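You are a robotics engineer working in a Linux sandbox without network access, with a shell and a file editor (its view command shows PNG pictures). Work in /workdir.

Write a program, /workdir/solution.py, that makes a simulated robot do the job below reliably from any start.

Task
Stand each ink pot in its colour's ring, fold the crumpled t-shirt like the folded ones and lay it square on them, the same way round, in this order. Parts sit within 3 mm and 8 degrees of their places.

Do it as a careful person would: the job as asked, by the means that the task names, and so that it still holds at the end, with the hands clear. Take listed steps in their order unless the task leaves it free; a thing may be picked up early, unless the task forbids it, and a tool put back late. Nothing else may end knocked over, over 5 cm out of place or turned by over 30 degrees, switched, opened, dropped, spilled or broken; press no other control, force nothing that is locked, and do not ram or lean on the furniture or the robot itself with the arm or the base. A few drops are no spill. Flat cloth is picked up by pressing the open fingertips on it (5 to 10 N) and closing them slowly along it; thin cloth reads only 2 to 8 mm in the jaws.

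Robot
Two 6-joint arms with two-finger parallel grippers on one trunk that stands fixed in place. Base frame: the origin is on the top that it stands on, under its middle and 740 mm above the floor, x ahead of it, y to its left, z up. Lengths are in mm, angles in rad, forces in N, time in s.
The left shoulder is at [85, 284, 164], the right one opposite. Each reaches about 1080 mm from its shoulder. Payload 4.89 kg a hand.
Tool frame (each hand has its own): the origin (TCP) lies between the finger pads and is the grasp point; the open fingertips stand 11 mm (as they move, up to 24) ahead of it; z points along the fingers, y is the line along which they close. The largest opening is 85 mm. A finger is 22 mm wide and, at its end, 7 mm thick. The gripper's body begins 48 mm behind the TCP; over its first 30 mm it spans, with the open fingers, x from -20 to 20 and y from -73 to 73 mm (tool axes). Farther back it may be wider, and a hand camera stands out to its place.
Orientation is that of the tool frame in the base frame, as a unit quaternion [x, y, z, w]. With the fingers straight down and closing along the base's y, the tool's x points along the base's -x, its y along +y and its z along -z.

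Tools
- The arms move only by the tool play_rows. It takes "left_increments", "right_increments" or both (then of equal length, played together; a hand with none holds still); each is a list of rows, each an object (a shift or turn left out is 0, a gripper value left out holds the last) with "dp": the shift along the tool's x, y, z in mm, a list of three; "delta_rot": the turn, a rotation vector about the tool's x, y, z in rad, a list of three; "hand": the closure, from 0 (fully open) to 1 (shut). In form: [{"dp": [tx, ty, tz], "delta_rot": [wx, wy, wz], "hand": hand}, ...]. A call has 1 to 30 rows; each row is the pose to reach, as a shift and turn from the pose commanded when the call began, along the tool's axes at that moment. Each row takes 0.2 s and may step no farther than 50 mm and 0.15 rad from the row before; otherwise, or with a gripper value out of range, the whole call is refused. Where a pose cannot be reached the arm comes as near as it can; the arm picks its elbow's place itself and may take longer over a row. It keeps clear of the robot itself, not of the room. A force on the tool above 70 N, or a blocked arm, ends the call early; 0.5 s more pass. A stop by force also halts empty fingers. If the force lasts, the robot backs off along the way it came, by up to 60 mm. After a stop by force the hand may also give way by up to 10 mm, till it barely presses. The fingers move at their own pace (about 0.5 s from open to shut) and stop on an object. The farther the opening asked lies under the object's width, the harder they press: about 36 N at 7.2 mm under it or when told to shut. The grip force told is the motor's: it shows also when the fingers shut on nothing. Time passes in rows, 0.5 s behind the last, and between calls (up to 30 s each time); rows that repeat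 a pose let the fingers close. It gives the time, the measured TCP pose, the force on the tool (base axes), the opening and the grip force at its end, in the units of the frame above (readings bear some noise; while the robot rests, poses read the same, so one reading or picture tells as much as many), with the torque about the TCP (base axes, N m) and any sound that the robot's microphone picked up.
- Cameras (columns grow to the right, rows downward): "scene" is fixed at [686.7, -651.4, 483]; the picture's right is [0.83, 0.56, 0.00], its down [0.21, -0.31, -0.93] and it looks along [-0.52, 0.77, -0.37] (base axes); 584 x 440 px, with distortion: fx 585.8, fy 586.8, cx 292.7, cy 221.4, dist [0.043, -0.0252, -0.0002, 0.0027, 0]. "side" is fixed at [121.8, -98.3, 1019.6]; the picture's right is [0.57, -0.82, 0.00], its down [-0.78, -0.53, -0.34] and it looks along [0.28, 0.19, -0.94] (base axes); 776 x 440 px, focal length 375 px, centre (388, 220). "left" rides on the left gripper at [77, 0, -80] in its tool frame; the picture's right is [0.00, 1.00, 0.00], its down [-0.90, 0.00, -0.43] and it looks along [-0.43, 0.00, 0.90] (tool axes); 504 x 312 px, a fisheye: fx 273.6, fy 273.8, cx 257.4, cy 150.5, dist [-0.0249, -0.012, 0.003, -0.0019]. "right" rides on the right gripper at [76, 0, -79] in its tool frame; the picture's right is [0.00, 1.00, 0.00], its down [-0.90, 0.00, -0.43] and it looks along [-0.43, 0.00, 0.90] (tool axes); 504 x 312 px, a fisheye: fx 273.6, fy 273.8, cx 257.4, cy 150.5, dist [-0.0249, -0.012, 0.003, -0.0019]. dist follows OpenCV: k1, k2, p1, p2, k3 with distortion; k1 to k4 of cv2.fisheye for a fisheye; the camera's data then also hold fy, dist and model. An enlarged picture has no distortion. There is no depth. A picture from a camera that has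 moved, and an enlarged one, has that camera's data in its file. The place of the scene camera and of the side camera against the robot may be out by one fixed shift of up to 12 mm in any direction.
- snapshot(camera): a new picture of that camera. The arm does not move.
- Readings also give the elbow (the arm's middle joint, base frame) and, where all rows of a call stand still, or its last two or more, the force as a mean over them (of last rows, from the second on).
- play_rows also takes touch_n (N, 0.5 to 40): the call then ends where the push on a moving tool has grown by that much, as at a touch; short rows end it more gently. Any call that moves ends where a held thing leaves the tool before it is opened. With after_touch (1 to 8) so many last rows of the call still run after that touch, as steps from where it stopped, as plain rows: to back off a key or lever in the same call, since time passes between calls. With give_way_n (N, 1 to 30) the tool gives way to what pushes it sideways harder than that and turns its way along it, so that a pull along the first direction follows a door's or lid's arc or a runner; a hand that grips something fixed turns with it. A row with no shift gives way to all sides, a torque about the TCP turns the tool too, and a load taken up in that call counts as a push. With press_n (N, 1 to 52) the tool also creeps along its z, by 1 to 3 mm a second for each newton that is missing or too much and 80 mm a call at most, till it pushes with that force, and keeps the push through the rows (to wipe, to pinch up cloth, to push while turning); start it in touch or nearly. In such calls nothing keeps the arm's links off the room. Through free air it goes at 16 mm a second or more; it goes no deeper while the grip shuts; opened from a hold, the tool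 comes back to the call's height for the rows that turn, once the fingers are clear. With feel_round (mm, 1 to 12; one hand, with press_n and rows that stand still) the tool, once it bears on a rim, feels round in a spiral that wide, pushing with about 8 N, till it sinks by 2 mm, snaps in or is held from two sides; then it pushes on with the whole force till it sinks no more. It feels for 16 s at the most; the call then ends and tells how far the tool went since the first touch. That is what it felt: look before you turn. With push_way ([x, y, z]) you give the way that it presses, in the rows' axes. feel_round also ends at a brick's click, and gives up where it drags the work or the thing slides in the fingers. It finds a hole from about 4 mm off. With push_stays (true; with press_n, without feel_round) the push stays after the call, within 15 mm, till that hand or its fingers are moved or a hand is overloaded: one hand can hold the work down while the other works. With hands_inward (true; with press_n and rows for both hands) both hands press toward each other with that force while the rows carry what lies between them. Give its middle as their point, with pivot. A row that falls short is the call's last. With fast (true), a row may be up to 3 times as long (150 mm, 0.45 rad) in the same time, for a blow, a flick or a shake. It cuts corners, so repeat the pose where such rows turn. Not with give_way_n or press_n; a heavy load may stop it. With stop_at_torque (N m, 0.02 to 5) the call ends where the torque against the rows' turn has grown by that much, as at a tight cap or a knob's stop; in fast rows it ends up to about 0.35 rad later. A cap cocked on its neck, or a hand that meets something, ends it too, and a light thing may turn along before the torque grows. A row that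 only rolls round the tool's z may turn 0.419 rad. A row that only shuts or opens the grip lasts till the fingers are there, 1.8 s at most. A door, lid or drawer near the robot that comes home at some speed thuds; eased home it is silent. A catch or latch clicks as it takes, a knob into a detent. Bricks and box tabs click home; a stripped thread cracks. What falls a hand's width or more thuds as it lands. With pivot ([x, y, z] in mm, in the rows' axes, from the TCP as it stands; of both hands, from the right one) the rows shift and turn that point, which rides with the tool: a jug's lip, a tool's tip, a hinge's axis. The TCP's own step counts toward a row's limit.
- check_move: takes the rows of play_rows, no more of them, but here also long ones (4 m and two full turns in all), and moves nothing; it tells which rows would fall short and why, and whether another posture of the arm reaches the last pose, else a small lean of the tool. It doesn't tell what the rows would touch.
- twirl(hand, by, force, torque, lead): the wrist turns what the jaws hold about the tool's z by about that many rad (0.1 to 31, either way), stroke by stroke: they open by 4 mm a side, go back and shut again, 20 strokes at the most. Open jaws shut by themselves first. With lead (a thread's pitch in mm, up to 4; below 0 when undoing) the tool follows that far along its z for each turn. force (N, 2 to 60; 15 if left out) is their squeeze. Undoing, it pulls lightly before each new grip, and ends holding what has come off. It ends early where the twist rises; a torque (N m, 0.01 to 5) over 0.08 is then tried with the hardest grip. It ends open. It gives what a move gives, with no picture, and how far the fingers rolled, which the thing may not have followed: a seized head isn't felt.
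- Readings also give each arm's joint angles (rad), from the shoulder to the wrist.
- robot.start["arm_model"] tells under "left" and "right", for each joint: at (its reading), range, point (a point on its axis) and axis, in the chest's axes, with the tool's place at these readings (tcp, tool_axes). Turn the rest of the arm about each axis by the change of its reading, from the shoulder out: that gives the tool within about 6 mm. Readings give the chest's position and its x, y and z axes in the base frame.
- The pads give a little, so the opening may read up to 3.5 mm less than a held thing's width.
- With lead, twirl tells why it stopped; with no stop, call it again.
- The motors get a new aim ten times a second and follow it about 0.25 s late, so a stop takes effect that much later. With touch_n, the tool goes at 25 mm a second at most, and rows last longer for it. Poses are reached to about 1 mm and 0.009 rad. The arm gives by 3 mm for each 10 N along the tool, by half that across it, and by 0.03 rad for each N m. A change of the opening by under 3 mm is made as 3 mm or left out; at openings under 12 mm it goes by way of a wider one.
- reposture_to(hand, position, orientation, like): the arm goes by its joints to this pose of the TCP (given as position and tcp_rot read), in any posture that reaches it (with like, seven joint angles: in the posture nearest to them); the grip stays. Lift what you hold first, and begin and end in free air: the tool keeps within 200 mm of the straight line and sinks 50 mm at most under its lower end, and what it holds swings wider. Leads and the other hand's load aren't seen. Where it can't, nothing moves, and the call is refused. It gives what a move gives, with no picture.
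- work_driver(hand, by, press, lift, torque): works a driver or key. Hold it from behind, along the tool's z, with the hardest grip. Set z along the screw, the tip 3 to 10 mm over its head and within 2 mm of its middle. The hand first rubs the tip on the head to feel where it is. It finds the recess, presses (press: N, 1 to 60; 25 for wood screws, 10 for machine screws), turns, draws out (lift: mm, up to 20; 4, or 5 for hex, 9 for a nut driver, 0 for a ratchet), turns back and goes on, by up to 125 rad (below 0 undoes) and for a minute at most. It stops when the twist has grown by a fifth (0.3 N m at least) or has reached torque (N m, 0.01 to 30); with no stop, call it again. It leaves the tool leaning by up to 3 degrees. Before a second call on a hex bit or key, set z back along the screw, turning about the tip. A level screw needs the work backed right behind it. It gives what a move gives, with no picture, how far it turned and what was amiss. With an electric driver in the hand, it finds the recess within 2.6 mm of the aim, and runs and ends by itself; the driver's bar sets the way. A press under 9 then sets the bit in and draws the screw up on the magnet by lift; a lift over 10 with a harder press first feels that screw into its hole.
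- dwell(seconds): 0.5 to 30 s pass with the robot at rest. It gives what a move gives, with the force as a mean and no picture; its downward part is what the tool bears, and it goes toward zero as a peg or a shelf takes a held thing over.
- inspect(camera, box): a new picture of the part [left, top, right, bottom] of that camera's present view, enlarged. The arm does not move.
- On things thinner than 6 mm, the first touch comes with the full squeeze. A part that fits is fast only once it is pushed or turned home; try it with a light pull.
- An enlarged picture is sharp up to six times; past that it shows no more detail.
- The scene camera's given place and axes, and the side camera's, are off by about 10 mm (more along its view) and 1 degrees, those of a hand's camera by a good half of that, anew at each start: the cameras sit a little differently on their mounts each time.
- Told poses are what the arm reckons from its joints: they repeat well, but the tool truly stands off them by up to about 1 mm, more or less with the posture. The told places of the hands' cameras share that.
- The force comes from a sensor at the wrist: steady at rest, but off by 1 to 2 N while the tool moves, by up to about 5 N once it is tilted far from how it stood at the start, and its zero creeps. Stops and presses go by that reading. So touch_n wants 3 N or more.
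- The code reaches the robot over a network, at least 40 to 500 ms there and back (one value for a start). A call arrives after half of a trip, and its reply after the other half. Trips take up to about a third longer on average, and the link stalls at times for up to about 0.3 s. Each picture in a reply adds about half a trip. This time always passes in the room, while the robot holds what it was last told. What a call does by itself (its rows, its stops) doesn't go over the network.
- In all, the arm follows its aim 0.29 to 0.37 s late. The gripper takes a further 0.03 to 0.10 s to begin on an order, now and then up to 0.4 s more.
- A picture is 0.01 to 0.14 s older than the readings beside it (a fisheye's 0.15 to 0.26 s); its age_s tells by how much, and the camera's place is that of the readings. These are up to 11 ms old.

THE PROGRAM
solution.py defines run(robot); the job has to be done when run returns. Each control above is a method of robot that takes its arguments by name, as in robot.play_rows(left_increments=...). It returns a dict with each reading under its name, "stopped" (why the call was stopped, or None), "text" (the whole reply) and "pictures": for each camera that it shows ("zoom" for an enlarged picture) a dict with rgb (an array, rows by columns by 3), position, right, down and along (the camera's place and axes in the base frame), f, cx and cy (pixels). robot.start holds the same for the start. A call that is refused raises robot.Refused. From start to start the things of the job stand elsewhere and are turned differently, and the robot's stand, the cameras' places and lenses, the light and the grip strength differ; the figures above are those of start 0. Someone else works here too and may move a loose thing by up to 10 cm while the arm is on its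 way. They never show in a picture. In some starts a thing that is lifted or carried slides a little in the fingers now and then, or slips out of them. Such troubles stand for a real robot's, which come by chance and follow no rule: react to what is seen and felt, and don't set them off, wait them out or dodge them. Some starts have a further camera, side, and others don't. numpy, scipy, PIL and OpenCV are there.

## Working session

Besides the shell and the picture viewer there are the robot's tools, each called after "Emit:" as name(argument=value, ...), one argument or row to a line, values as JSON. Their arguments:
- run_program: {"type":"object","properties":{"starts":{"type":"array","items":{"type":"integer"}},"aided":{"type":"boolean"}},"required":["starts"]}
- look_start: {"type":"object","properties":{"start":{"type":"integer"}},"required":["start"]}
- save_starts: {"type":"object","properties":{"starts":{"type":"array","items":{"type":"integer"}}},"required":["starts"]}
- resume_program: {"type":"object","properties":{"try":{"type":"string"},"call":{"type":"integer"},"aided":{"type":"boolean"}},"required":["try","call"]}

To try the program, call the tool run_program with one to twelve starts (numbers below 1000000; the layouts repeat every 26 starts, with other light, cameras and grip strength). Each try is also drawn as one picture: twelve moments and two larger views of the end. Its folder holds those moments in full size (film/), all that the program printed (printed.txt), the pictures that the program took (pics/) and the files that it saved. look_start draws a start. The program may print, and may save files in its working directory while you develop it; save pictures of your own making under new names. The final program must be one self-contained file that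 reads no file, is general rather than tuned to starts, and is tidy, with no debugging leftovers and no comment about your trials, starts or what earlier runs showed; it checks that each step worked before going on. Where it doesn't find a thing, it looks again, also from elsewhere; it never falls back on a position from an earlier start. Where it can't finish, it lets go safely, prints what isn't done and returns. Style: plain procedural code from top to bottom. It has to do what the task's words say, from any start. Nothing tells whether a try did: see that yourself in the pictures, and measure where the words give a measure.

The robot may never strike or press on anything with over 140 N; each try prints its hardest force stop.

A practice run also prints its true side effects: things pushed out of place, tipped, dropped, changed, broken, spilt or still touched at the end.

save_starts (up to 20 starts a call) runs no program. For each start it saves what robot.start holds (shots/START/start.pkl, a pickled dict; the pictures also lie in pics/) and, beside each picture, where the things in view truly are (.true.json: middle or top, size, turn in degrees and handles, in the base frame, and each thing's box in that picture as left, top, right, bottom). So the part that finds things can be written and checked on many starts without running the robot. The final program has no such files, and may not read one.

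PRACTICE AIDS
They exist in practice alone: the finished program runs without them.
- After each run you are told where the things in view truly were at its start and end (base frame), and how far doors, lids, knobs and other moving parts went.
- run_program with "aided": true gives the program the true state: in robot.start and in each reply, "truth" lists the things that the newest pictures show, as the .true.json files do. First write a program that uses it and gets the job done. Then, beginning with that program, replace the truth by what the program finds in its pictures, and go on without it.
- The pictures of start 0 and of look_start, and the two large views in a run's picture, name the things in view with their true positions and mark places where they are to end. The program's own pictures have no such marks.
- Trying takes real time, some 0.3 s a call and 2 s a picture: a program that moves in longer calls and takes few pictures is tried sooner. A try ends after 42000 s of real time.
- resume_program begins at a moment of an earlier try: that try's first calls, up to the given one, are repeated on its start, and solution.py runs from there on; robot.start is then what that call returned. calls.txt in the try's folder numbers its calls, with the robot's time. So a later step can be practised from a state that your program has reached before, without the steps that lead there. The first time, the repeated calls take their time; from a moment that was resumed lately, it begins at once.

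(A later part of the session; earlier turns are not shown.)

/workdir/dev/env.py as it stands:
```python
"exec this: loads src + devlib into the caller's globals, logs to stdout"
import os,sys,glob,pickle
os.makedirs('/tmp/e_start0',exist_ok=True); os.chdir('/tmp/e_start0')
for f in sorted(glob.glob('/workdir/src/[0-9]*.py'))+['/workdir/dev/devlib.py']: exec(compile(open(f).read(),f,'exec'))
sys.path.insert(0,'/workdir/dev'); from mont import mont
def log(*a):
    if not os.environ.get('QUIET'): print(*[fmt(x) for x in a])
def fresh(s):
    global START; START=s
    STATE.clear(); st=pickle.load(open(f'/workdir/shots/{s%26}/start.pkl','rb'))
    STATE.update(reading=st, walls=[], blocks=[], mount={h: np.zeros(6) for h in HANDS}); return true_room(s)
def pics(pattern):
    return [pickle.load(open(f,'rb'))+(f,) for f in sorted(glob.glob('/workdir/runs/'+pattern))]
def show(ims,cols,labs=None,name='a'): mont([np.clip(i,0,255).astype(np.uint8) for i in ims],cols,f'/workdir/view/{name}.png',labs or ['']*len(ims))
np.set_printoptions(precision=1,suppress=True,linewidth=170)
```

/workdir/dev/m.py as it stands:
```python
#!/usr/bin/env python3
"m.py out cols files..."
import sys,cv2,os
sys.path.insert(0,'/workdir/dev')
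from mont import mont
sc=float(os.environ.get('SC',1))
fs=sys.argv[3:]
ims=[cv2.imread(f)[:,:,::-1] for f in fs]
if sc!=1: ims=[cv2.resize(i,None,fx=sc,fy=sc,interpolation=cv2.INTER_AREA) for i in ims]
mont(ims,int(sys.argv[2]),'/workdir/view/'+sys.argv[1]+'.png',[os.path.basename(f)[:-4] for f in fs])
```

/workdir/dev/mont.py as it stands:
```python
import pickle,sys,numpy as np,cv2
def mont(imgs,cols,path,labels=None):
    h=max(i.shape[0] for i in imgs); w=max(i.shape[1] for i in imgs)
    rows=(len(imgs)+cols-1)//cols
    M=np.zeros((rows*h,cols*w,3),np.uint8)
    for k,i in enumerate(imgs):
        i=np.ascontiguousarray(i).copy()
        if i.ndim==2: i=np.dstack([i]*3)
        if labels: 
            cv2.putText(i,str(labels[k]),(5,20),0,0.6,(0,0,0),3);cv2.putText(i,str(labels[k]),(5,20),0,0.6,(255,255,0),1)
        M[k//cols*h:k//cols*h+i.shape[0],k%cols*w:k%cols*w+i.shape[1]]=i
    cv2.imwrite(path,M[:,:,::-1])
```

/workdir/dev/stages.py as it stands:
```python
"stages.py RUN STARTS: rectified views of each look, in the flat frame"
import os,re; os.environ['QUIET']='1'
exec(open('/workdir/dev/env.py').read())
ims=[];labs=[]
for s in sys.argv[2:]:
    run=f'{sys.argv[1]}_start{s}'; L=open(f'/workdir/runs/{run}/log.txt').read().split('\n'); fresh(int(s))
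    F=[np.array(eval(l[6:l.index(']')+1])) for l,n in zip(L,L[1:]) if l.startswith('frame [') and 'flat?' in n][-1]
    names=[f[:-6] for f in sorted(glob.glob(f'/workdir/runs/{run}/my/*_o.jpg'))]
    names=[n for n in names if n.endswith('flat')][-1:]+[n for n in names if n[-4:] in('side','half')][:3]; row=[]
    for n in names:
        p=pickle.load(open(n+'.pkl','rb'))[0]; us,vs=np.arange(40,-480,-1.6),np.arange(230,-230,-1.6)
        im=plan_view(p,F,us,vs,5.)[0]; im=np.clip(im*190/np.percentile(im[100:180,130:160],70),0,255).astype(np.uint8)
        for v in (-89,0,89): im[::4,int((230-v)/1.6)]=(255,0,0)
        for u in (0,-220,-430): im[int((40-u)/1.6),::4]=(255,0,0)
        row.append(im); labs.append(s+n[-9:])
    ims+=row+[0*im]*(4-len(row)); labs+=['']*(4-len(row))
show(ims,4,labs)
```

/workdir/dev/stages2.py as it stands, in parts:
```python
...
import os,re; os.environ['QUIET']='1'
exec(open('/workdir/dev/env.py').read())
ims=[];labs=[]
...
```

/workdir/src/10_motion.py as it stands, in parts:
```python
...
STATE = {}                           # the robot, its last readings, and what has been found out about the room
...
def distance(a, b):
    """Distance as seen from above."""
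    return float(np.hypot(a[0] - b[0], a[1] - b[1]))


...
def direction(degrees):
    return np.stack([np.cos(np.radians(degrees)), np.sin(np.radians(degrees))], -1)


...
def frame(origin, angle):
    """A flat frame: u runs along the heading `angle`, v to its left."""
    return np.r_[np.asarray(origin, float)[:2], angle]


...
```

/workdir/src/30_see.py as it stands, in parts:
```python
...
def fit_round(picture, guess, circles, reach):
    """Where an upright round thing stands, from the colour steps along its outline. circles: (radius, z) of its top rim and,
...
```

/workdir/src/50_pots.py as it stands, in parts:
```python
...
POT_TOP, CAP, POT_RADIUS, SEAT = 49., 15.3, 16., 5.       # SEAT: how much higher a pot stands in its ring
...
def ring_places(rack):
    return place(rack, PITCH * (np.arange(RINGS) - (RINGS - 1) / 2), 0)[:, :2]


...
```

View /workdir/view/a.png

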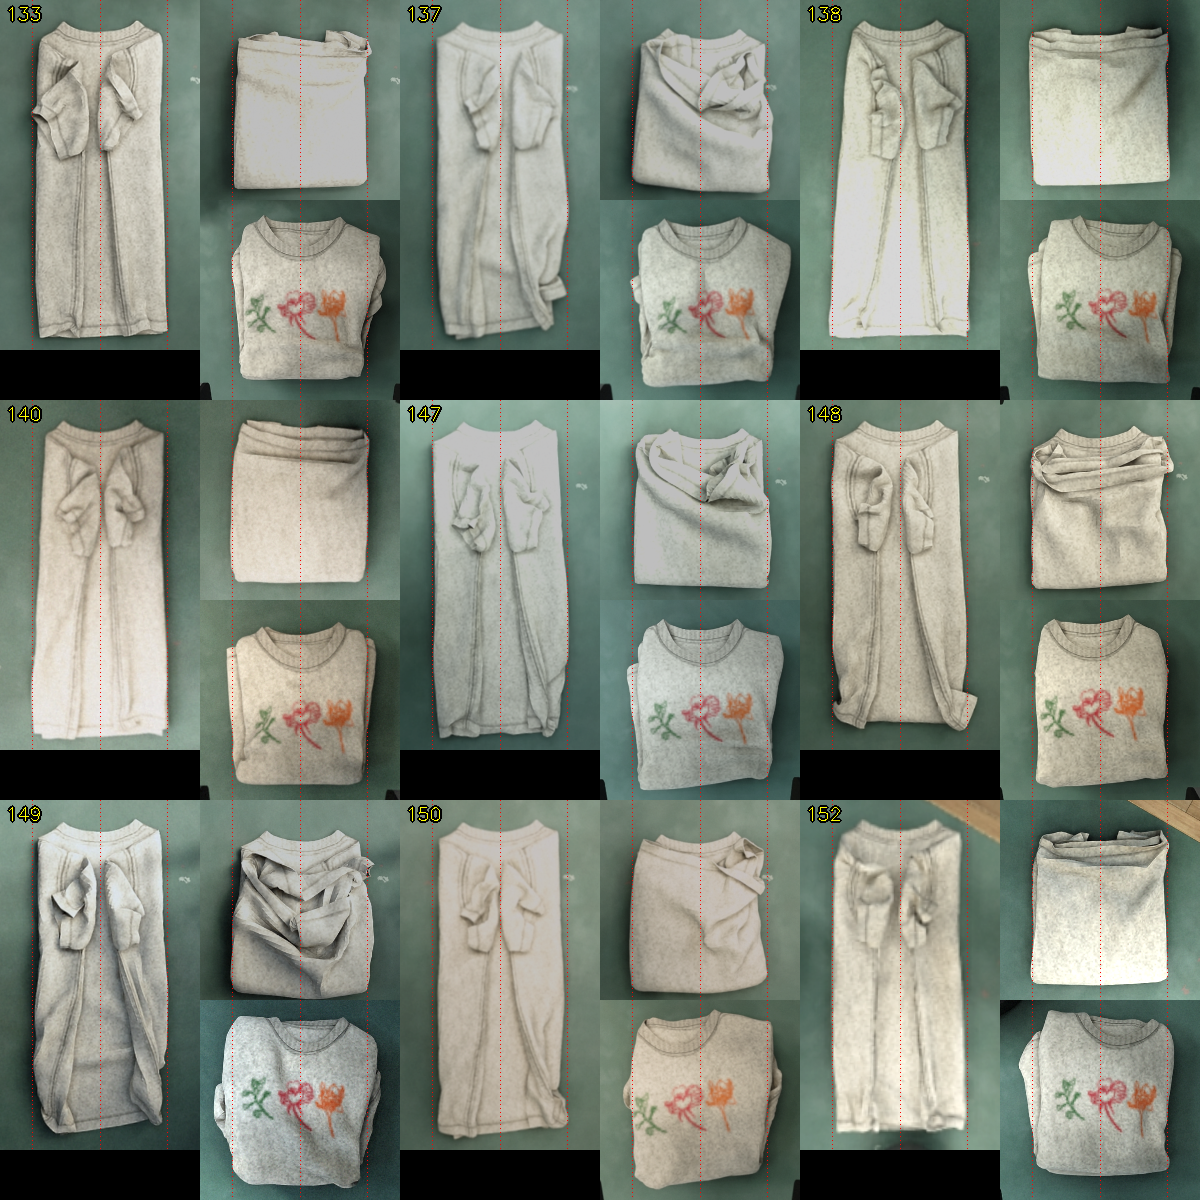

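```bash
cd /workdir; export OMP_NUM_THREADS=1; python3 dev/stages.py 038 137 147 148 149; for s in 137 147 148 149 150 140; do echo == $s; awk '/flat\?/{f=1} f' runs/038_start$s/log.txt | grep -E "^(holds|plan)|rows=5 " | cut -c1-200 | head -9; done
```

```text
== 137
holds [[-422.5, 147.6], [-110.0, 198.0]]
plan 0.0 {'left': [[495, 361, 24, 0, 0], [435, 366, 38, 0, 0]], 'right': [[523, 46, 24, 0, 0], [365, 57, 38, 0, 0]]}
  #101 t=241.5 real=1851 rows=5  l:[496, 362, 27] e=1 F=[-1.5, 0.0, 5.5]  w=3.2 r:[524, 46, 28] e=2 F=[-0.7, -0.4, 5.9]  w=4.0  
holds [[-408.8, 159.7], [-110.0, 183.8]]
plan 108.8 {'left': [[234, 357, 25, -10, 39], [314, 361, 40, -3, 10]], 'right': [[178, 73, 26, 1, 10], [308, 62, 40, 1, 10]]}
  #109 t=259.5 real=2136 rows=5  l:[233, 356, 27] e=0 F=[-0.3, -0.5, 2.7]  w=2.9 r:[178, 74, 29] e=2 F=[1.2, 0.1, 4.5]  w=3.5  
plan 112.9 {'left': [[456, 364, 25, -30, 4], [398, -48, 54, -21, -12]], 'right': [[318, 373, 22, 0, 0], [263, -35, 53, 11, 13]]}
  #120 t=285.5 real=2383 rows=5  l:[456, 364, 28] e=2 F=[0.1, 0.8, 6.1]  w=2.4 r:[319, 373, 30] e=6 F=[-0.5, -2.0, 12.8]  w=2.4  
plan 141.0 {'left': [[433, 153, 29, -30, 6], [482, 692, 98, 0, 0]], 'right': [[279, 182, 29, -10, 2], [485, 527, 99, -1, 40]]}
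== 147
holds [[-416.5, 155.3], [-110.0, 195.3]]
plan 0.0 {'left': [[504, 375, 24, 0, 0], [428, 377, 38, 0, 0]], 'right': [[538, 68, 24, 0, 0], [384, 71, 38, 0, 0]]}
  #105 t=264.4 real=2011 rows=5  l:[504, 375, 28] e=2 F=[-0.6, 0.3, 4.2]  w=2.4 r:[539, 68, 28] e=2 F=[-0.9, -1.2, 4.2]  w=2.9  
holds [[-409.0, 159.0], [-110.0, 186.3]]
plan 99.1 {'left': [[232, 360, 25, -13, 38], [312, 365, 40, -6, 19]], 'right': [[190, 73, 26, 0, 10], [326, 69, 40, 0, 10]]}
  #113 t=283.2 real=2250 rows=5  l:[232, 360, 27] e=0 F=[-1.4, 0.7, -0.9]  w=3.1 r:[191, 74, 29] e=2 F=[0.1, 0.1, 2.6]  w=4.0  
plan 113.0 {'left': [[469, 375, 23, -40, 3], [424, -43, 54, -20, -13]], 'right': [[316, 388, 24, -10, 1], [270, -42, 53, 11, 14]]}
  #124 t=312.3 real=2554 rows=5  l:[470, 376, 26] e=2 F=[-1.6, 1.0, 5.1]  w=2.9 r:[317, 388, 31] e=6 F=[-0.2, -3.0, 11.6]  w=2.4  
plan 134.1 {'left': [[443, 161, 29, -30, 3], [484, 692, 98, 0, 0]], 'right': [[284, 180, 27, 0, 0], [488, 527, 99, -1, 40]]}
== 148
holds [[-393.4, 156.9], [-110.0, 200.2]]
plan 0.0 {'left': [[500, 370, 24, 0, 0], [422, 369, 38, 0, 0]], 'right': [[547, 87, 24, 0, 0], [384, 85, 38, 0, 0]]}
  #118 t=263.9 real=2111 rows=5  l:[500, 371, 27] e=1 F=[-0.6, 0.3, 4.5]  w=2.4 r:[547, 87, 28] e=2 F=[-0.7, -0.5, 4.8]  w=2.4  
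holds [[-408.0, 156.9], [-110.0, 194.0]]
plan 105.6 {'left': [[228, 367, 25, -14, 38], [304, 376, 40, -7, 18]], 'right': [[185, 81, 26, 0, 10], [336, 81, 40, 0, 10]]}
  #126 t=280.6 real=2316 rows=5  l:[229, 367, 27] e=0 F=[0.9, 0.2, 3.6]  w=2.7 r:[186, 82, 28] e=1 F=[0.6, 0.1, 3.3]  w=4.1  
plan 107.3 {'left': [[457, 376, 25, -30, 1], [436, -13, 54, -19, 1]], 'right': [[279, 391, 24, -10, 0], [257, -17, 51, 1, 15]]}
  #138 t=309.5 real=2615 rows=5  l:[458, 375, 27] e=1 F=[-0.1, -1.3, 0.8]  w=3.1 r:[279, 391, 29] e=4 F=[0.8, -0.3, 8.5]  w=4.1  
plan 142.4 {'left': [[442, 186, 29, -19, 0], [483, 691, 98, 0, 0]], 'right': [[282, 185, 29, 10, 0], [486, 526, 99, -1, 40]]}
== 149
holds [[-403.7, 142.6], [-110.0, 196.7]]
plan 0.0 {'left': [[484, 371, 24, 0, 0], [433, 371, 38, 0, 0]], 'right': [[537, 77, 24, 0, 0], [380, 78, 38, 0, 0]]}
  #99 t=253.4 real=1995 rows=5  l:[485, 372, 27] e=2 F=[-0.3, -1.1, 4.0]  w=2.8 r:[537, 78, 29] e=3 F=[-0.5, 0.5, 7.8]  w=2.8  
holds [[-398.9, 156.3], [-110.0, 196.5]]
plan 106.8 {'left': [[232, 355, 25, -13, 38], [307, 362, 40, -6, 18]], 'right': [[181, 79, 26, 0, 10], [337, 76, 40, 0, 10]]}
  #107 t=271.1 real=2246 rows=5  l:[232, 355, 27] e=0 F=[0.7, -1.0, -0.1]  w=4.0 r:[182, 79, 29] e=2 F=[0.9, 0.0, 3.4]  w=3.6  
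plan 82.3 {'left': [[462, 380, 25, -30, 2], [423, -27, 54, -20, -13]], 'right': [[315, 376, 24, -10, 1], [275, -13, 53, 11, 14]]}
  #118 t=295.1 real=2513 rows=5  l:[462, 379, 28] e=2 F=[1.4, -1.3, 1.9]  w=2.0 r:[316, 377, 30] e=5 F=[0.3, -2.3, 7.8]  w=3.2  
plan 134.9 {'left': [[451, 185, 29, -30, 3], [486, 691, 98, 0, 0]], 'right': [[291, 199, 27, 0, 0], [489, 526, 99, -1, 40]]}
== 150
holds [[-414.9, 151.9], [-110.0, 198.0]]
plan 0.0 {'left': [[497, 373, 24, 0, 0], [429, 379, 38, 0, 0]], 'right': [[520, 66, 24, 0, 0], [362, 78, 38, 0, 0]]}
  #109 t=262.0 real=1859 rows=5  l:[497, 374, 26] e=0 F=[-0.4, -0.3, 3.6]  w=2.4 r:[520, 66, 28] e=2 F=[-1.5, 0.1, 5.2]  w=3.6  
holds [[-400.1, 158.6], [-110.0, 188.3]]
plan 112.7 {'left': [[231, 366, 25, -11, 39], [310, 368, 40, -5, 19]], 'right': [[172, 88, 27, 2, 19], [312, 80, 40, 1, 10]]}
  #118 t=287.5 real=2162 rows=5  l:[232, 367, 28] e=1 F=[1.3, 0.5, 2.7]  w=2.8 r:[173, 88, 30] e=2 F=[1.6, -0.6, 4.6]  w=3.6  
plan 114.3 {'left': [[461, 379, 23, -40, 5], [401, -41, 54, -19, 2]], 'right': [[299, 388, 24, -10, 1], [241, -17, 53, 11, 13]]}
  #129 t=319.4 real=2451 rows=5  l:[462, 378, 26] e=2 F=[3.4, -1.0, 6.2]  w=2.4 r:[300, 388, 29] e=4 F=[-0.7, -1.2, 8.4]  w=3.2  
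plan 137.2 {'left': [[438, 178, 29, -30, 3], [484, 691, 98, 0, 0]], 'right': [[282, 192, 29, -10, 1], [487, 526, 99, -1, 40]]}
== 140
holds [[-415.8, 151.5], [-110.0, 191.4]]
plan 73.2 {'right': [[168, -17, 26, 2, 10], [234, -30, 40, 2, 10]], 'left': [[188, 279, 25, 8, 39], [333, 262, 40, 2, 10]]}
  #105 t=262.3 real=1716 rows=5  r:[168, -16, 28] e=1 F=[0.4, -0.4, 2.6]  w=2.8 l:[188, 277, 28] e=2 F=[1.9, -0.7, 6.1]  w=3.6  
holds [[-414.6, 160.4], [-110.0, 187.1]]
plan 0.0 {'right': [[442, -66, 24, 0, 0], [358, -50, 38, 0, 0]], 'left': [[525, 228, 24, 0, 0], [390, 254, 38, 0, 0]]}
  #113 t=278.0 real=2036 rows=5  r:[443, -66, 27] e=2 F=[-0.9, 0.5, 2.4]  w=2.5 l:[526, 228, 28] e=3 F=[-1.7, 0.6, 7.6]  w=4.5  
plan 42.1 {'left': [[220, -37, 24, 10, -2], [317, 394, 53, -12, -13]], 'right': [[385, -65, 24, -10, 2], [469, 344, 53, -6, 16]]}
  #123 t=303.9 real=2418 rows=5  l:[220, -37, 27] e=2 F=[-0.4, 0.3, 5.7]  w=4.5 r:[386, -64, 28] e=3 F=[-0.9, 0.1, 4.5]  w=3.1  
plan 131.8 {'left': [[276, 177, 29, -10, 2], [485, 684, 100, 0, 10]], 'right': [[429, 146, 29, -30, 6], [485, 524, 99, 0, 40]]}
```

View /workdir/view/a.png

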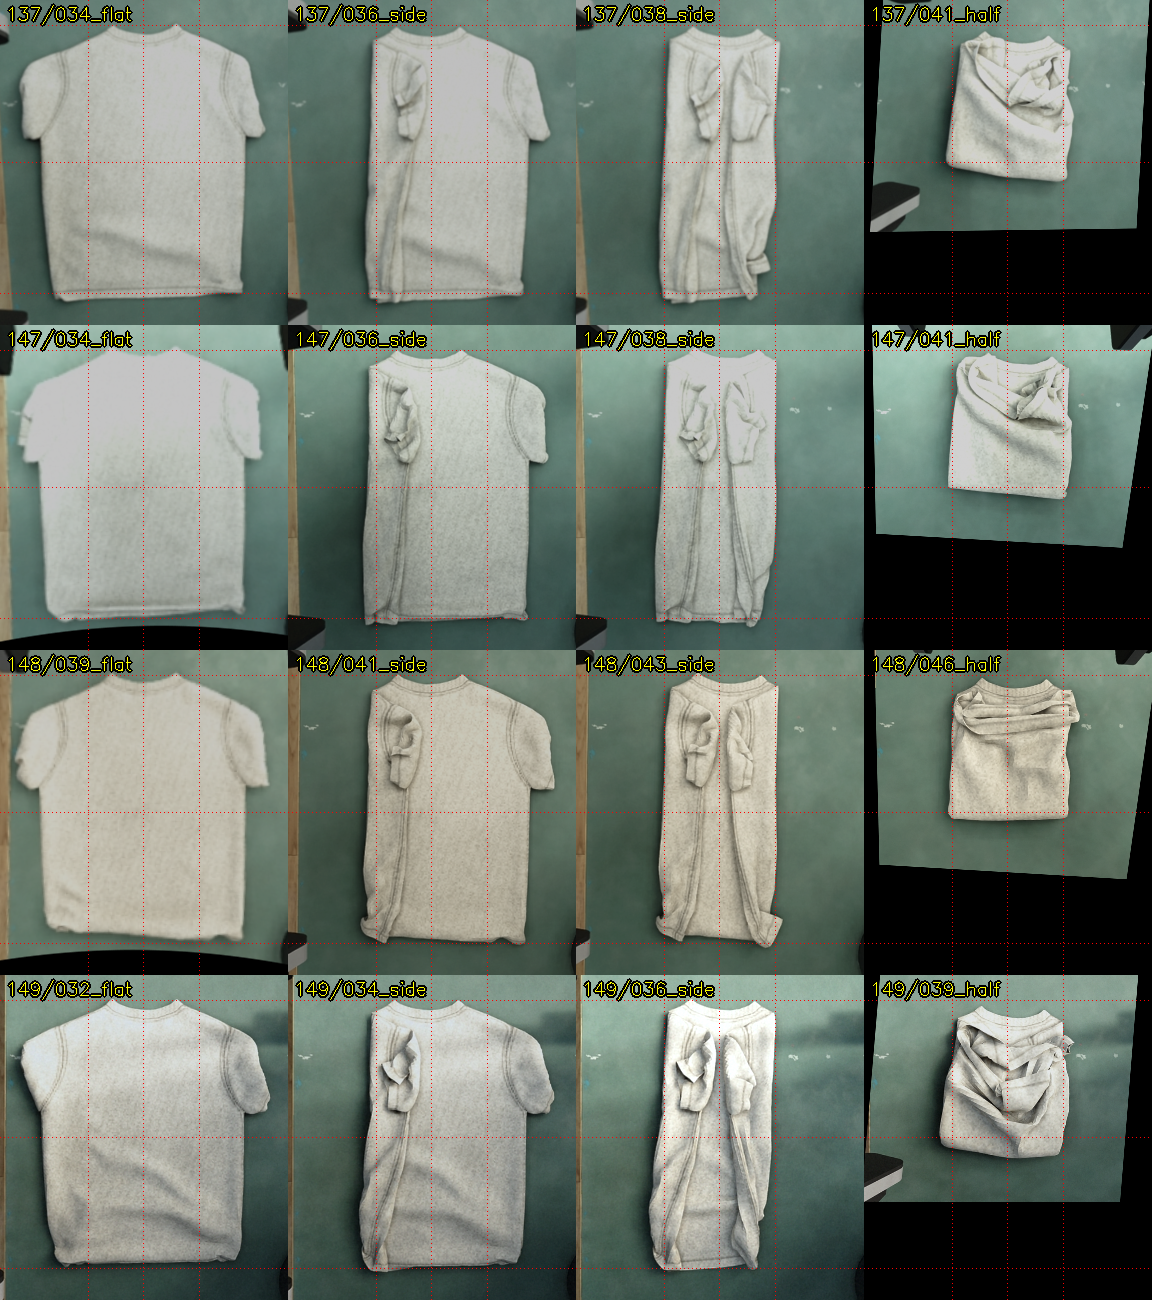

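```bash
cd /workdir; grep -vE "^   (round|travel|   why)|^  #" runs/038_start136/log.txt | cut -c1-160 | awk '/check/{f=1} f' | head -50; echo; grep -E "^TRY|left the tool|TOPPLED|^lying|None truth" runs/038_start133/log.txt runs/038_start138/log.txt runs/038_start148/log.txt | cut -c15-150; grep -H "^BEST" runs/03[78]*/log.txt | awk 'NR%2==1' | cut -c6-
```

```text
  pic my/025_check call 71
  in ring? 75.9
  in ring? 75.9
  in ring? 95.0
  in ring? 100.0
  in ring? 100.0
  in ring? 100.0
  in ring? 0.0
  in ring? 15.0
  in ring? 98.1
  in ring? 100.0
  pic my/026_check call 73
  in ring? 97.9
  in ring? 97.9
  in ring? 100.0
  in ring? 100.0
  in ring? 100.0
  in ring? 100.0
  in ring? 0.0
  in ring? 43.5
  in ring? 96.0
  in ring? 100.0
  pic my/027_search call 75
  pic my/028_search call 77
  pic my/029_search call 79
  pic my/030_search call 81
  pic my/031_search call 83
  pic my/032_search call 85
  pic my/033_search call 87
lying None unlike x100 70.0
TRY 3 2 [428.8, -178.8]
pot plan [[200.1, 'r', 0.0, False], [212.5, 'l', 0.0, False], [218.4, 'r', -18.0, False]]
  pic my/034_pot call 89
pot 3 None truth None
  pic my/035_search call 92
  pic my/036_search call 94
  pic my/037_search call 96
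  pic my/038_search call 98
  pic my/039_search call 100
  pic my/040_search call 102
  pic my/041_search call 104
lying None unlike x100 70.0
TRY 3 2 [428.7, -178.9]
pot plan [[200.1, 'r', 0.0, False], [212.5, 'l', 0.0, False], [218.4, 'r', -18.0, False]]
  pic my/042_pot call 106
pot 3 None truth None
  pic my/043_search call 109
  pic my/044_search call 111
  pic my/045_search call 113
  pic my/046_search call 115

133/log.txt:TRY 1 0 [407.5, -150.2]
133/log.txt:TRY 4 0 [135.6, -290.4]
133/log.txt:TRY 4 0 [376.3, -202.9]
133/log.txt:TRY 3 0 [213.9, -76.3]
133/log.txt:TRY 0 0 [262.1, -157.8]
133/log.txt:TRY 2 0 [212.7, -233.5]
133/log.txt:TRY 4 0 [388.7, -194.3]
133/log.txt:pot 4 None truth None
133/log.txt:lying [392.8, -197.0] unlike x100 14.9
133/log.txt:TRY 4 1 [392.8, -197.0]
133/log.txt:lying plan [390.8, -196.0, 196.0] 12.2 left -180.0 -32.0 32.0 -58
133/log.txt:lying [363.3, -188.3] unlike x100 12.7
133/log.txt:TRY 4 1 [363.3, -188.3]
133/log.txt:lying [363.4, -187.4] unlike x100 15.4
133/log.txt:TRY 4 0 [361.2, -207.5]
138/log.txt:TOPPLED [1, 3]
138/log.txt:TRY 3 0 [163.0, -105.0]
138/log.txt:TRY 0 0 [303.8, -36.4]
138/log.txt:TRY 2 0 [417.1, -94.5]
138/log.txt:TRY 1 0 [479.5, -1.8]
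138/log.txt:TRY 1 0 [328.8, -265.0]
138/log.txt:TRY 4 0 [404.2, -16.3]
138/log.txt:TRY 1 0 [302.6, -84.8]
138/log.txt:TRY 1 0 [329.8, -264.5]
138/log.txt:TRY 1 0 [328.7, -84.2]
138/log.txt:pot 1 None truth None
138/log.txt:lying [334.4, -85.8] unlike x100 12.0
138/log.txt:TRY 1 1 [334.4, -85.8]
138/log.txt:lying plan [334.4, -83.8, 0.0] 5.8 right -180.0 -32.0 32.0 -58
138/log.txt:TRY 1 0 [367.9, -85.5]
148/log.txt:TRY 4 0 [475.5, -96.0]
148/log.txt:TRY 0 0 [102.3, -66.7]
148/log.txt:TRY 2 0 [210.8, -6.2]
148/log.txt:TRY 1 0 [403.2, 55.3]
148/log.txt:  #54 t=105.8 real=288 rows=14  l:[476, 660, 260] e=0 F=[-0.1, 0.4, -0.3]  w=85.3 r:[352, -118, 129] e=65 F=[0.1, -0.5, 0.1]
148/log.txt:  TEXT time_s: 105.8 | left_position: [475.7, 660.1, 259.7] | left_tcp_rot: [-0.26, 0.966, 0.003, -0.001] | left_force: [-0.
148/log.txt:TRY 1 0 [370.8, -72.4]
148/log.txt:TRY 3 0 [342.1, -4.8]
148/log.txt:  #74 t=135.9 real=364 rows=12  l:[475, 660, 260] e=1 F=[-0.7, 0.4, -0.6]  w=85.3 r:[423, -147, 132] e=29 F=[0.0, -0.4, 0.0]
148/log.txt:  TEXT time_s: 135.9 | left_position: [475.3, 660.4, 260.3] | left_tcp_rot: [-0.26, 0.966, 0.0, 0.002] | left_force: [-0.7, 
148/log.txt:TRY 3 0 [404.2, -104.0]
037_start100/log.txt:BEST [1694.0, [250.0, 170.0, 30.0]] of 10
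037_start101/log.txt:BEST [471.8, [355.0, 95.0, 90.0]] of 766
037_start102/log.txt:BEST [650.9, [310.0, 110.0, -90.0]] of 210
037_start104/log.txt:BEST [427.3, [340.0, 155.0, 80.0]] of 622
037_start107/log.txt:BEST [452.5, [310.0, 35.0, -90.0]] of 266
037_start109/log.txt:BEST [663.8, [310.0, 110.0, -90.0]] of 226
037_start111/log.txt:BEST [446.0, [340.0, 155.0, 80.0]] of 509
037_start117/log.txt:BEST [435.5, [340.0, 155.0, 80.0]] of 541
038_start133/log.txt:BEST [436.3, [310.0, 35.0, -90.0]] of 291
038_start137/log.txt:BEST [548.4, [355.0, 170.0, -90.0]] of 554
038_start138/log.txt:BEST [450.5, [340.0, 155.0, 80.0]] of 497
038_start139/log.txt:BEST [391.3, [460.0, 230.0, -70.0]] of 3026
038_start140/log.txt:BEST [444.8, [340.0, 155.0, 80.0]] of 503
038_start147/log.txt:BEST [558.8, [355.0, 170.0, -90.0]] of 512
038_start148/log.txt:BEST [556.0, [355.0, 170.0, -90.0]] of 510
038_start149/log.txt:BEST [546.7, [355.0, 170.0, -90.0]] of 549
038_start150/log.txt:BEST [572.1, [355.0, 170.0, -90.0]] of 488
038_start152/log.txt:BEST [1811.0, [250.0, 155.0, 30.0]] of 9
038_start155/log.txt:BEST [667.2, [310.0, 110.0, -90.0]] of 205
```

```bash
cd /workdir; export OMP_NUM_THREADS=1; grep -E "^colours" runs/038_start136/log.txt | cut -c1-120; SC=1.15 python3 dev/m.py a 2 runs/038_start136/my/025_check.png runs/038_start136/my/026_check.png runs/038_start136/my/034_pot.png runs/038_start136/my/027_search.png; grep -E "^   frame|^BEST" runs/038_start137/log.txt | head -82 | awk '{printf "%s; ", $0} END{print ""}' | sed 's/   frame //g; s/\.0//g' | cut -c1-2600
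```

```text
colours x10 [[0.0, -0.0], [-10.0, 0.3], [-5.7, -8.2], [1.3, -9.9], [9.9, -1.7]] pots {0: [181.3, -21.9], 1: [182.8, -76.
[370, 110, 90] 740.9; [370, 140, 100] 774.9; [355, 155, 30] 776.9; [340, 110, 20] 730.4; [340, 140, 110] 766.4; [385, 170, 90] 614.3; [340, 80, 10] 634.3; [340, 140, 10] 656.3; [370, 170, -90] 562.2; [355, 110, 0] 598.2; [325, 110, -170] 582.2; [355, 185, 40] 572.2; [310, 140, -160] 572.2; [385, 230, -90] 582.2; [340, 185, 20] 572.2; [370, 200, -100] 582.2; [355, 140, 80] 587; [295, 170, -150] 572.2; [325, 140, 40] 598.2; [355, 215, 30] 572.2; [355, 170, 0] 582.2; [355, 95, -180] 604.2; [385, 230, 90] 596.2; [310, 155, 120] 598.2; [355, 260, -100] 582.2; [295, 200, -140] 572.2; [340, 140, 60] 568.8; [355, 200, -80] 582.2; [295, 80, 20] 582.2; [325, 140, -90] 600.2; [310, 185, 30] 582.2; [340, 215, -110] 582.2; [295, 125, 30] 582.2; [355, 200, 80] 579.2; [295, 110, 10] 604.2; [325, 170, 50] 577; [325, 170, -100] 582.2; [295, 155, 20] 582.2; [340, 170, 70] 580.2; [325, 200, -90] 582.2; [310, 230, -130] 572.2; [325, 140, -10] 582.2; [325, 275, -90] 572.2; [340, 200, -10] 582.2; [340, 170, -20] 582.2; [340, 200, 60] 570.2; [325, 170, -70] 582.2; [310, 200, 10] 572.2; [355, 155, -90] 578.9; [355, 185, -90] 581.2; [370, 170, -100] 582.2; [370, 140, -90] 600.2; [340, 170, -90] 604.2; [370, 200, -90] 604.2; [355, 170, -80] 598.2; [355, 185, -100] 582.2; [355, 215, -90] 582.2; [310, 155, -90] 582.2; [340, 230, -90] 582.2; [340, 200, -100] 582.2; [355, 215, -100] 582.2; [370, 245, -90] 582.2; [340, 185, -70] 582.2; [370, 230, -100] 582.2; [370, 155, -90] 565.9; [355, 170, -90] 548.4; [370, 185, -90] 590.4; [355, 140, -90] 565.2; [340, 155, -90] 590.4; [340, 185, -90] 590.4; [355, 200, -90] 590.4; [355, 170, -100] 568.4; [370, 185, -100] 568.4; [340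, 140, -90] 586.4; [340, 200, -90] 590.4; [325, 170, -90] 584.4; [370, 215, -90] 568.4; [355, 185, -80] 584.4; [325, 155, -90] 590.4; [325, 185, -90] 584.4; BEST [548.4, [355, 170, -90]] of 554; [325, 230, -60] 1213.8; 
```

View /workdir/view/a.png

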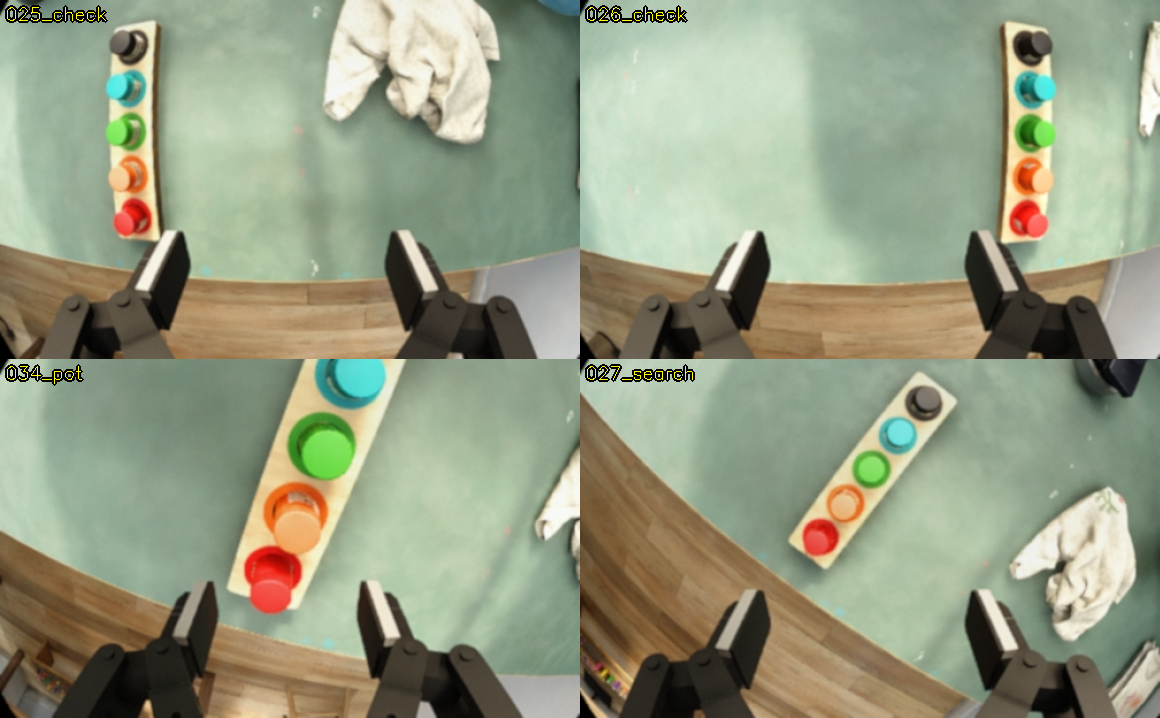

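```bash
cd /workdir; export OMP_NUM_THREADS=1; ls runs/038*/my/*endside.png | wc -l; SC=0.62 python3 dev/m.py a 4 runs/038*/my/*endside.png; python3 dev/m.py b 3 $(ls runs/038_start{138,140,150}/my/*over.png) 
```

```text
11
```

View /workdir/view/a.png

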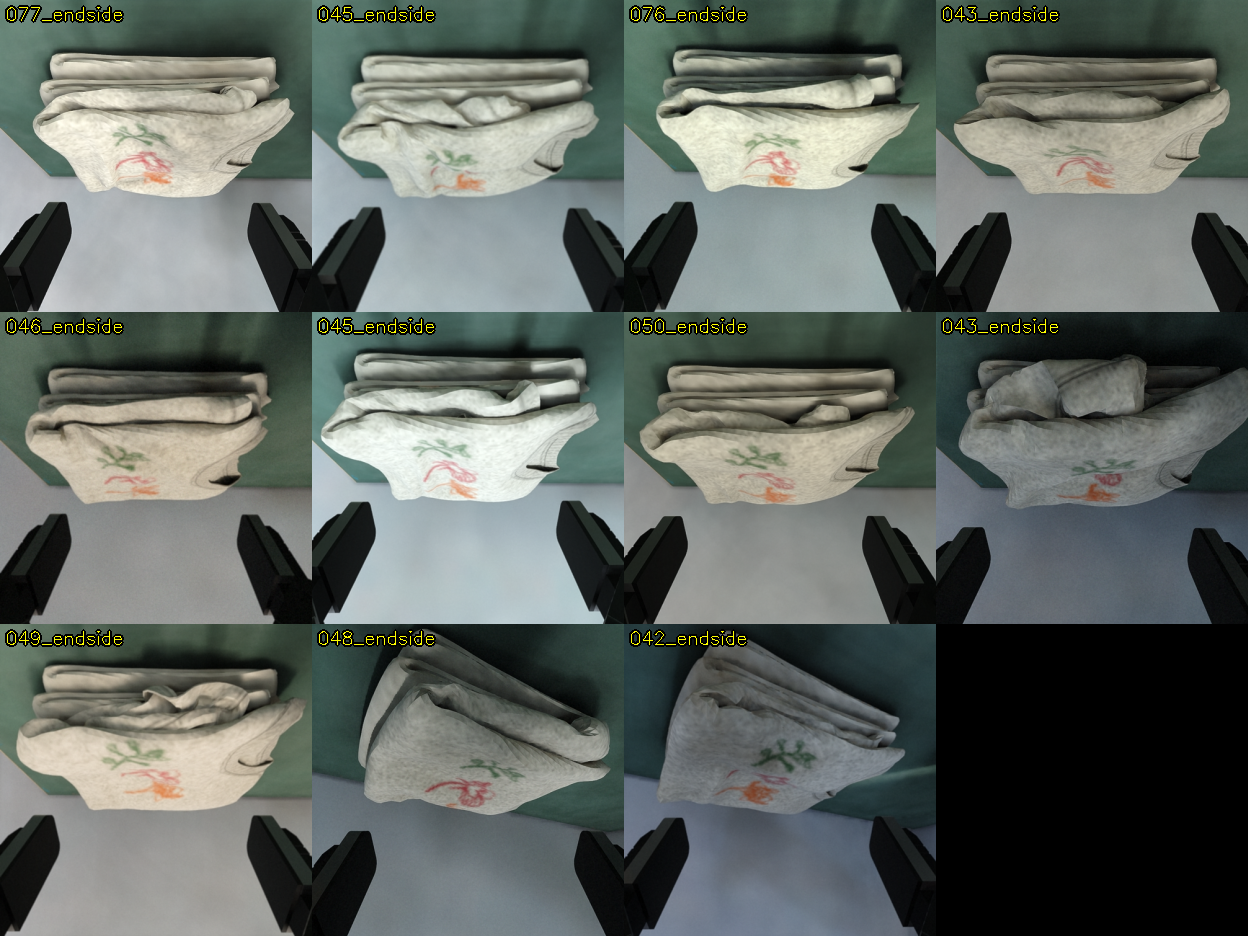

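View /workdir/view/b.png

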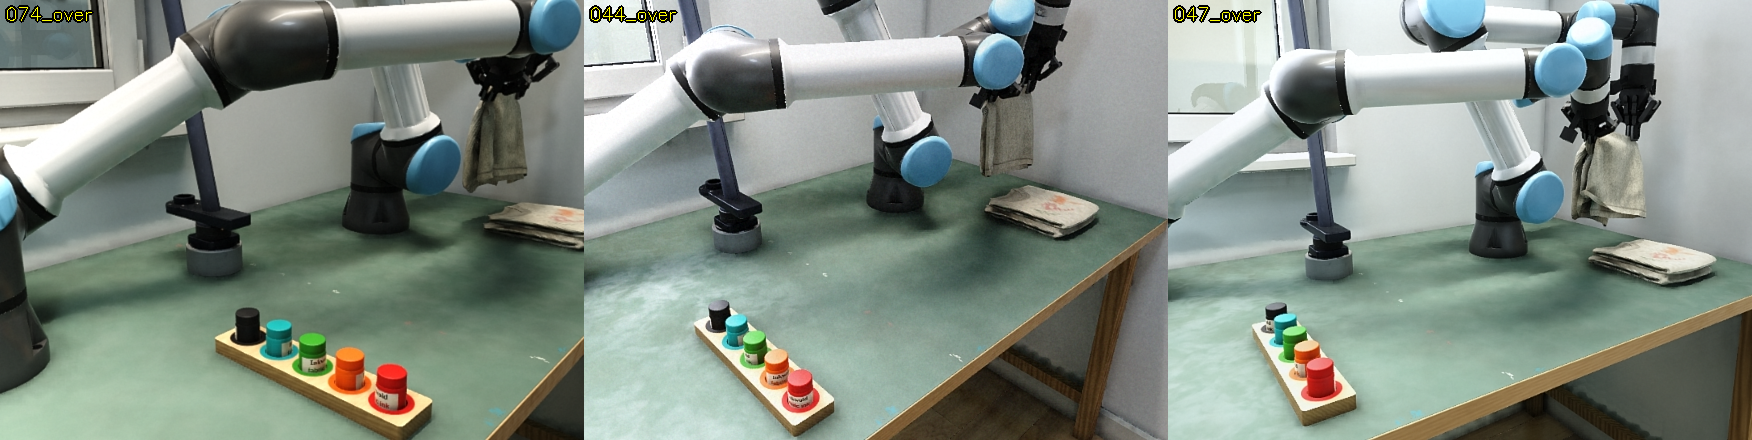

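```bash
cd /workdir; export OMP_NUM_THREADS=1; cat > /tmp/t6.py <<'E'
import os; os.environ['QUIET']='1'
exec(open('/workdir/dev/env.py').read())
pos=[];neg=[]
for run in sorted(glob.glob('/workdir/runs/03[678]_start*')):
    s=int(run.split('start')[-1]); T=fresh(s); L=open(run+'/log.txt').read()
    R=[l for l in L.split('\n') if l.startswith('ring ')]
    if not R: continue
    k=int(R[-1][5]); c=np.array(eval(R[-1][7:R[-1].index(']')+1])); STATE['rack']=frame(c-(k-2)*54*direction(T[2]),T[2])
    for p,r,truth,f in pics(os.path.basename(run)+'/my/*_check.pkl')[:2]:
        pos+=[(round(100*fit_round(p,ring,[(CAP,POT_TOP+SEAT)],3)[1]),s,k) for k,ring in enumerate(ring_places(STATE['rack']))]
    for p,r,truth,f in pics(os.path.basename(run)+'/my/00[12]_survey.pkl')+pics(os.path.basename(run)+'/my/*_rack?.pkl'):
        for k,ring in enumerate(ring_places(STATE['rack'])):
            d=distance(p['position'],ring)/p['position'][2]
            if 0.4<d<0.9: neg.append((round(100*fit_round(p,ring,[(CAP,POT_TOP+SEAT)],3)[1]),s,k))
print(len(pos),sorted(pos)[:30]); print(len(neg),sorted(neg)[-15:]); print([x for x in pos if x[1]==136])
E
python3 /tmp/t6.py
```

```text
210 [(0, 87, 0), (0, 87, 0), (0, 87, 1), (0, 87, 1), (0, 87, 2), (0, 87, 2), (0, 87, 3), (0, 87, 3), (0, 139, 0), (0, 139, 1), (0, 139, 2), (0, 139, 3), (18, 65, 3), (26, 112, 4), (30, 114, 4), (30, 114, 4), (31, 65, 3), (33, 112, 4), (37, 59, 2), (37, 108, 3), (41, 59, 2), (42, 55, 4), (45, 55, 4), (47, 108, 3), (55, 59, 4), (58, 50, 4), (58, 108, 4), (60, 117, 4), (62, 147, 4), (63, 104, 4)]
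312 [(45, 155, 4), (47, 83, 4), (47, 147, 0), (48, 100, 4), (51, 109, 4), (51, 155, 4), (55, 149, 4), (57, 155, 4), (60, 78, 4), (60, 133, 4), (62, 139, 4), (63, 112, 4), (65, 104, 4), (66, 87, 4), (69, 114, 4)]
[(93, 136, 0), (83, 136, 1), (92, 136, 2), (83, 136, 3), (90, 136, 4), (92, 136, 0), (97, 136, 1), (93, 136, 2), (85, 136, 3), (88, 136, 4)]
```

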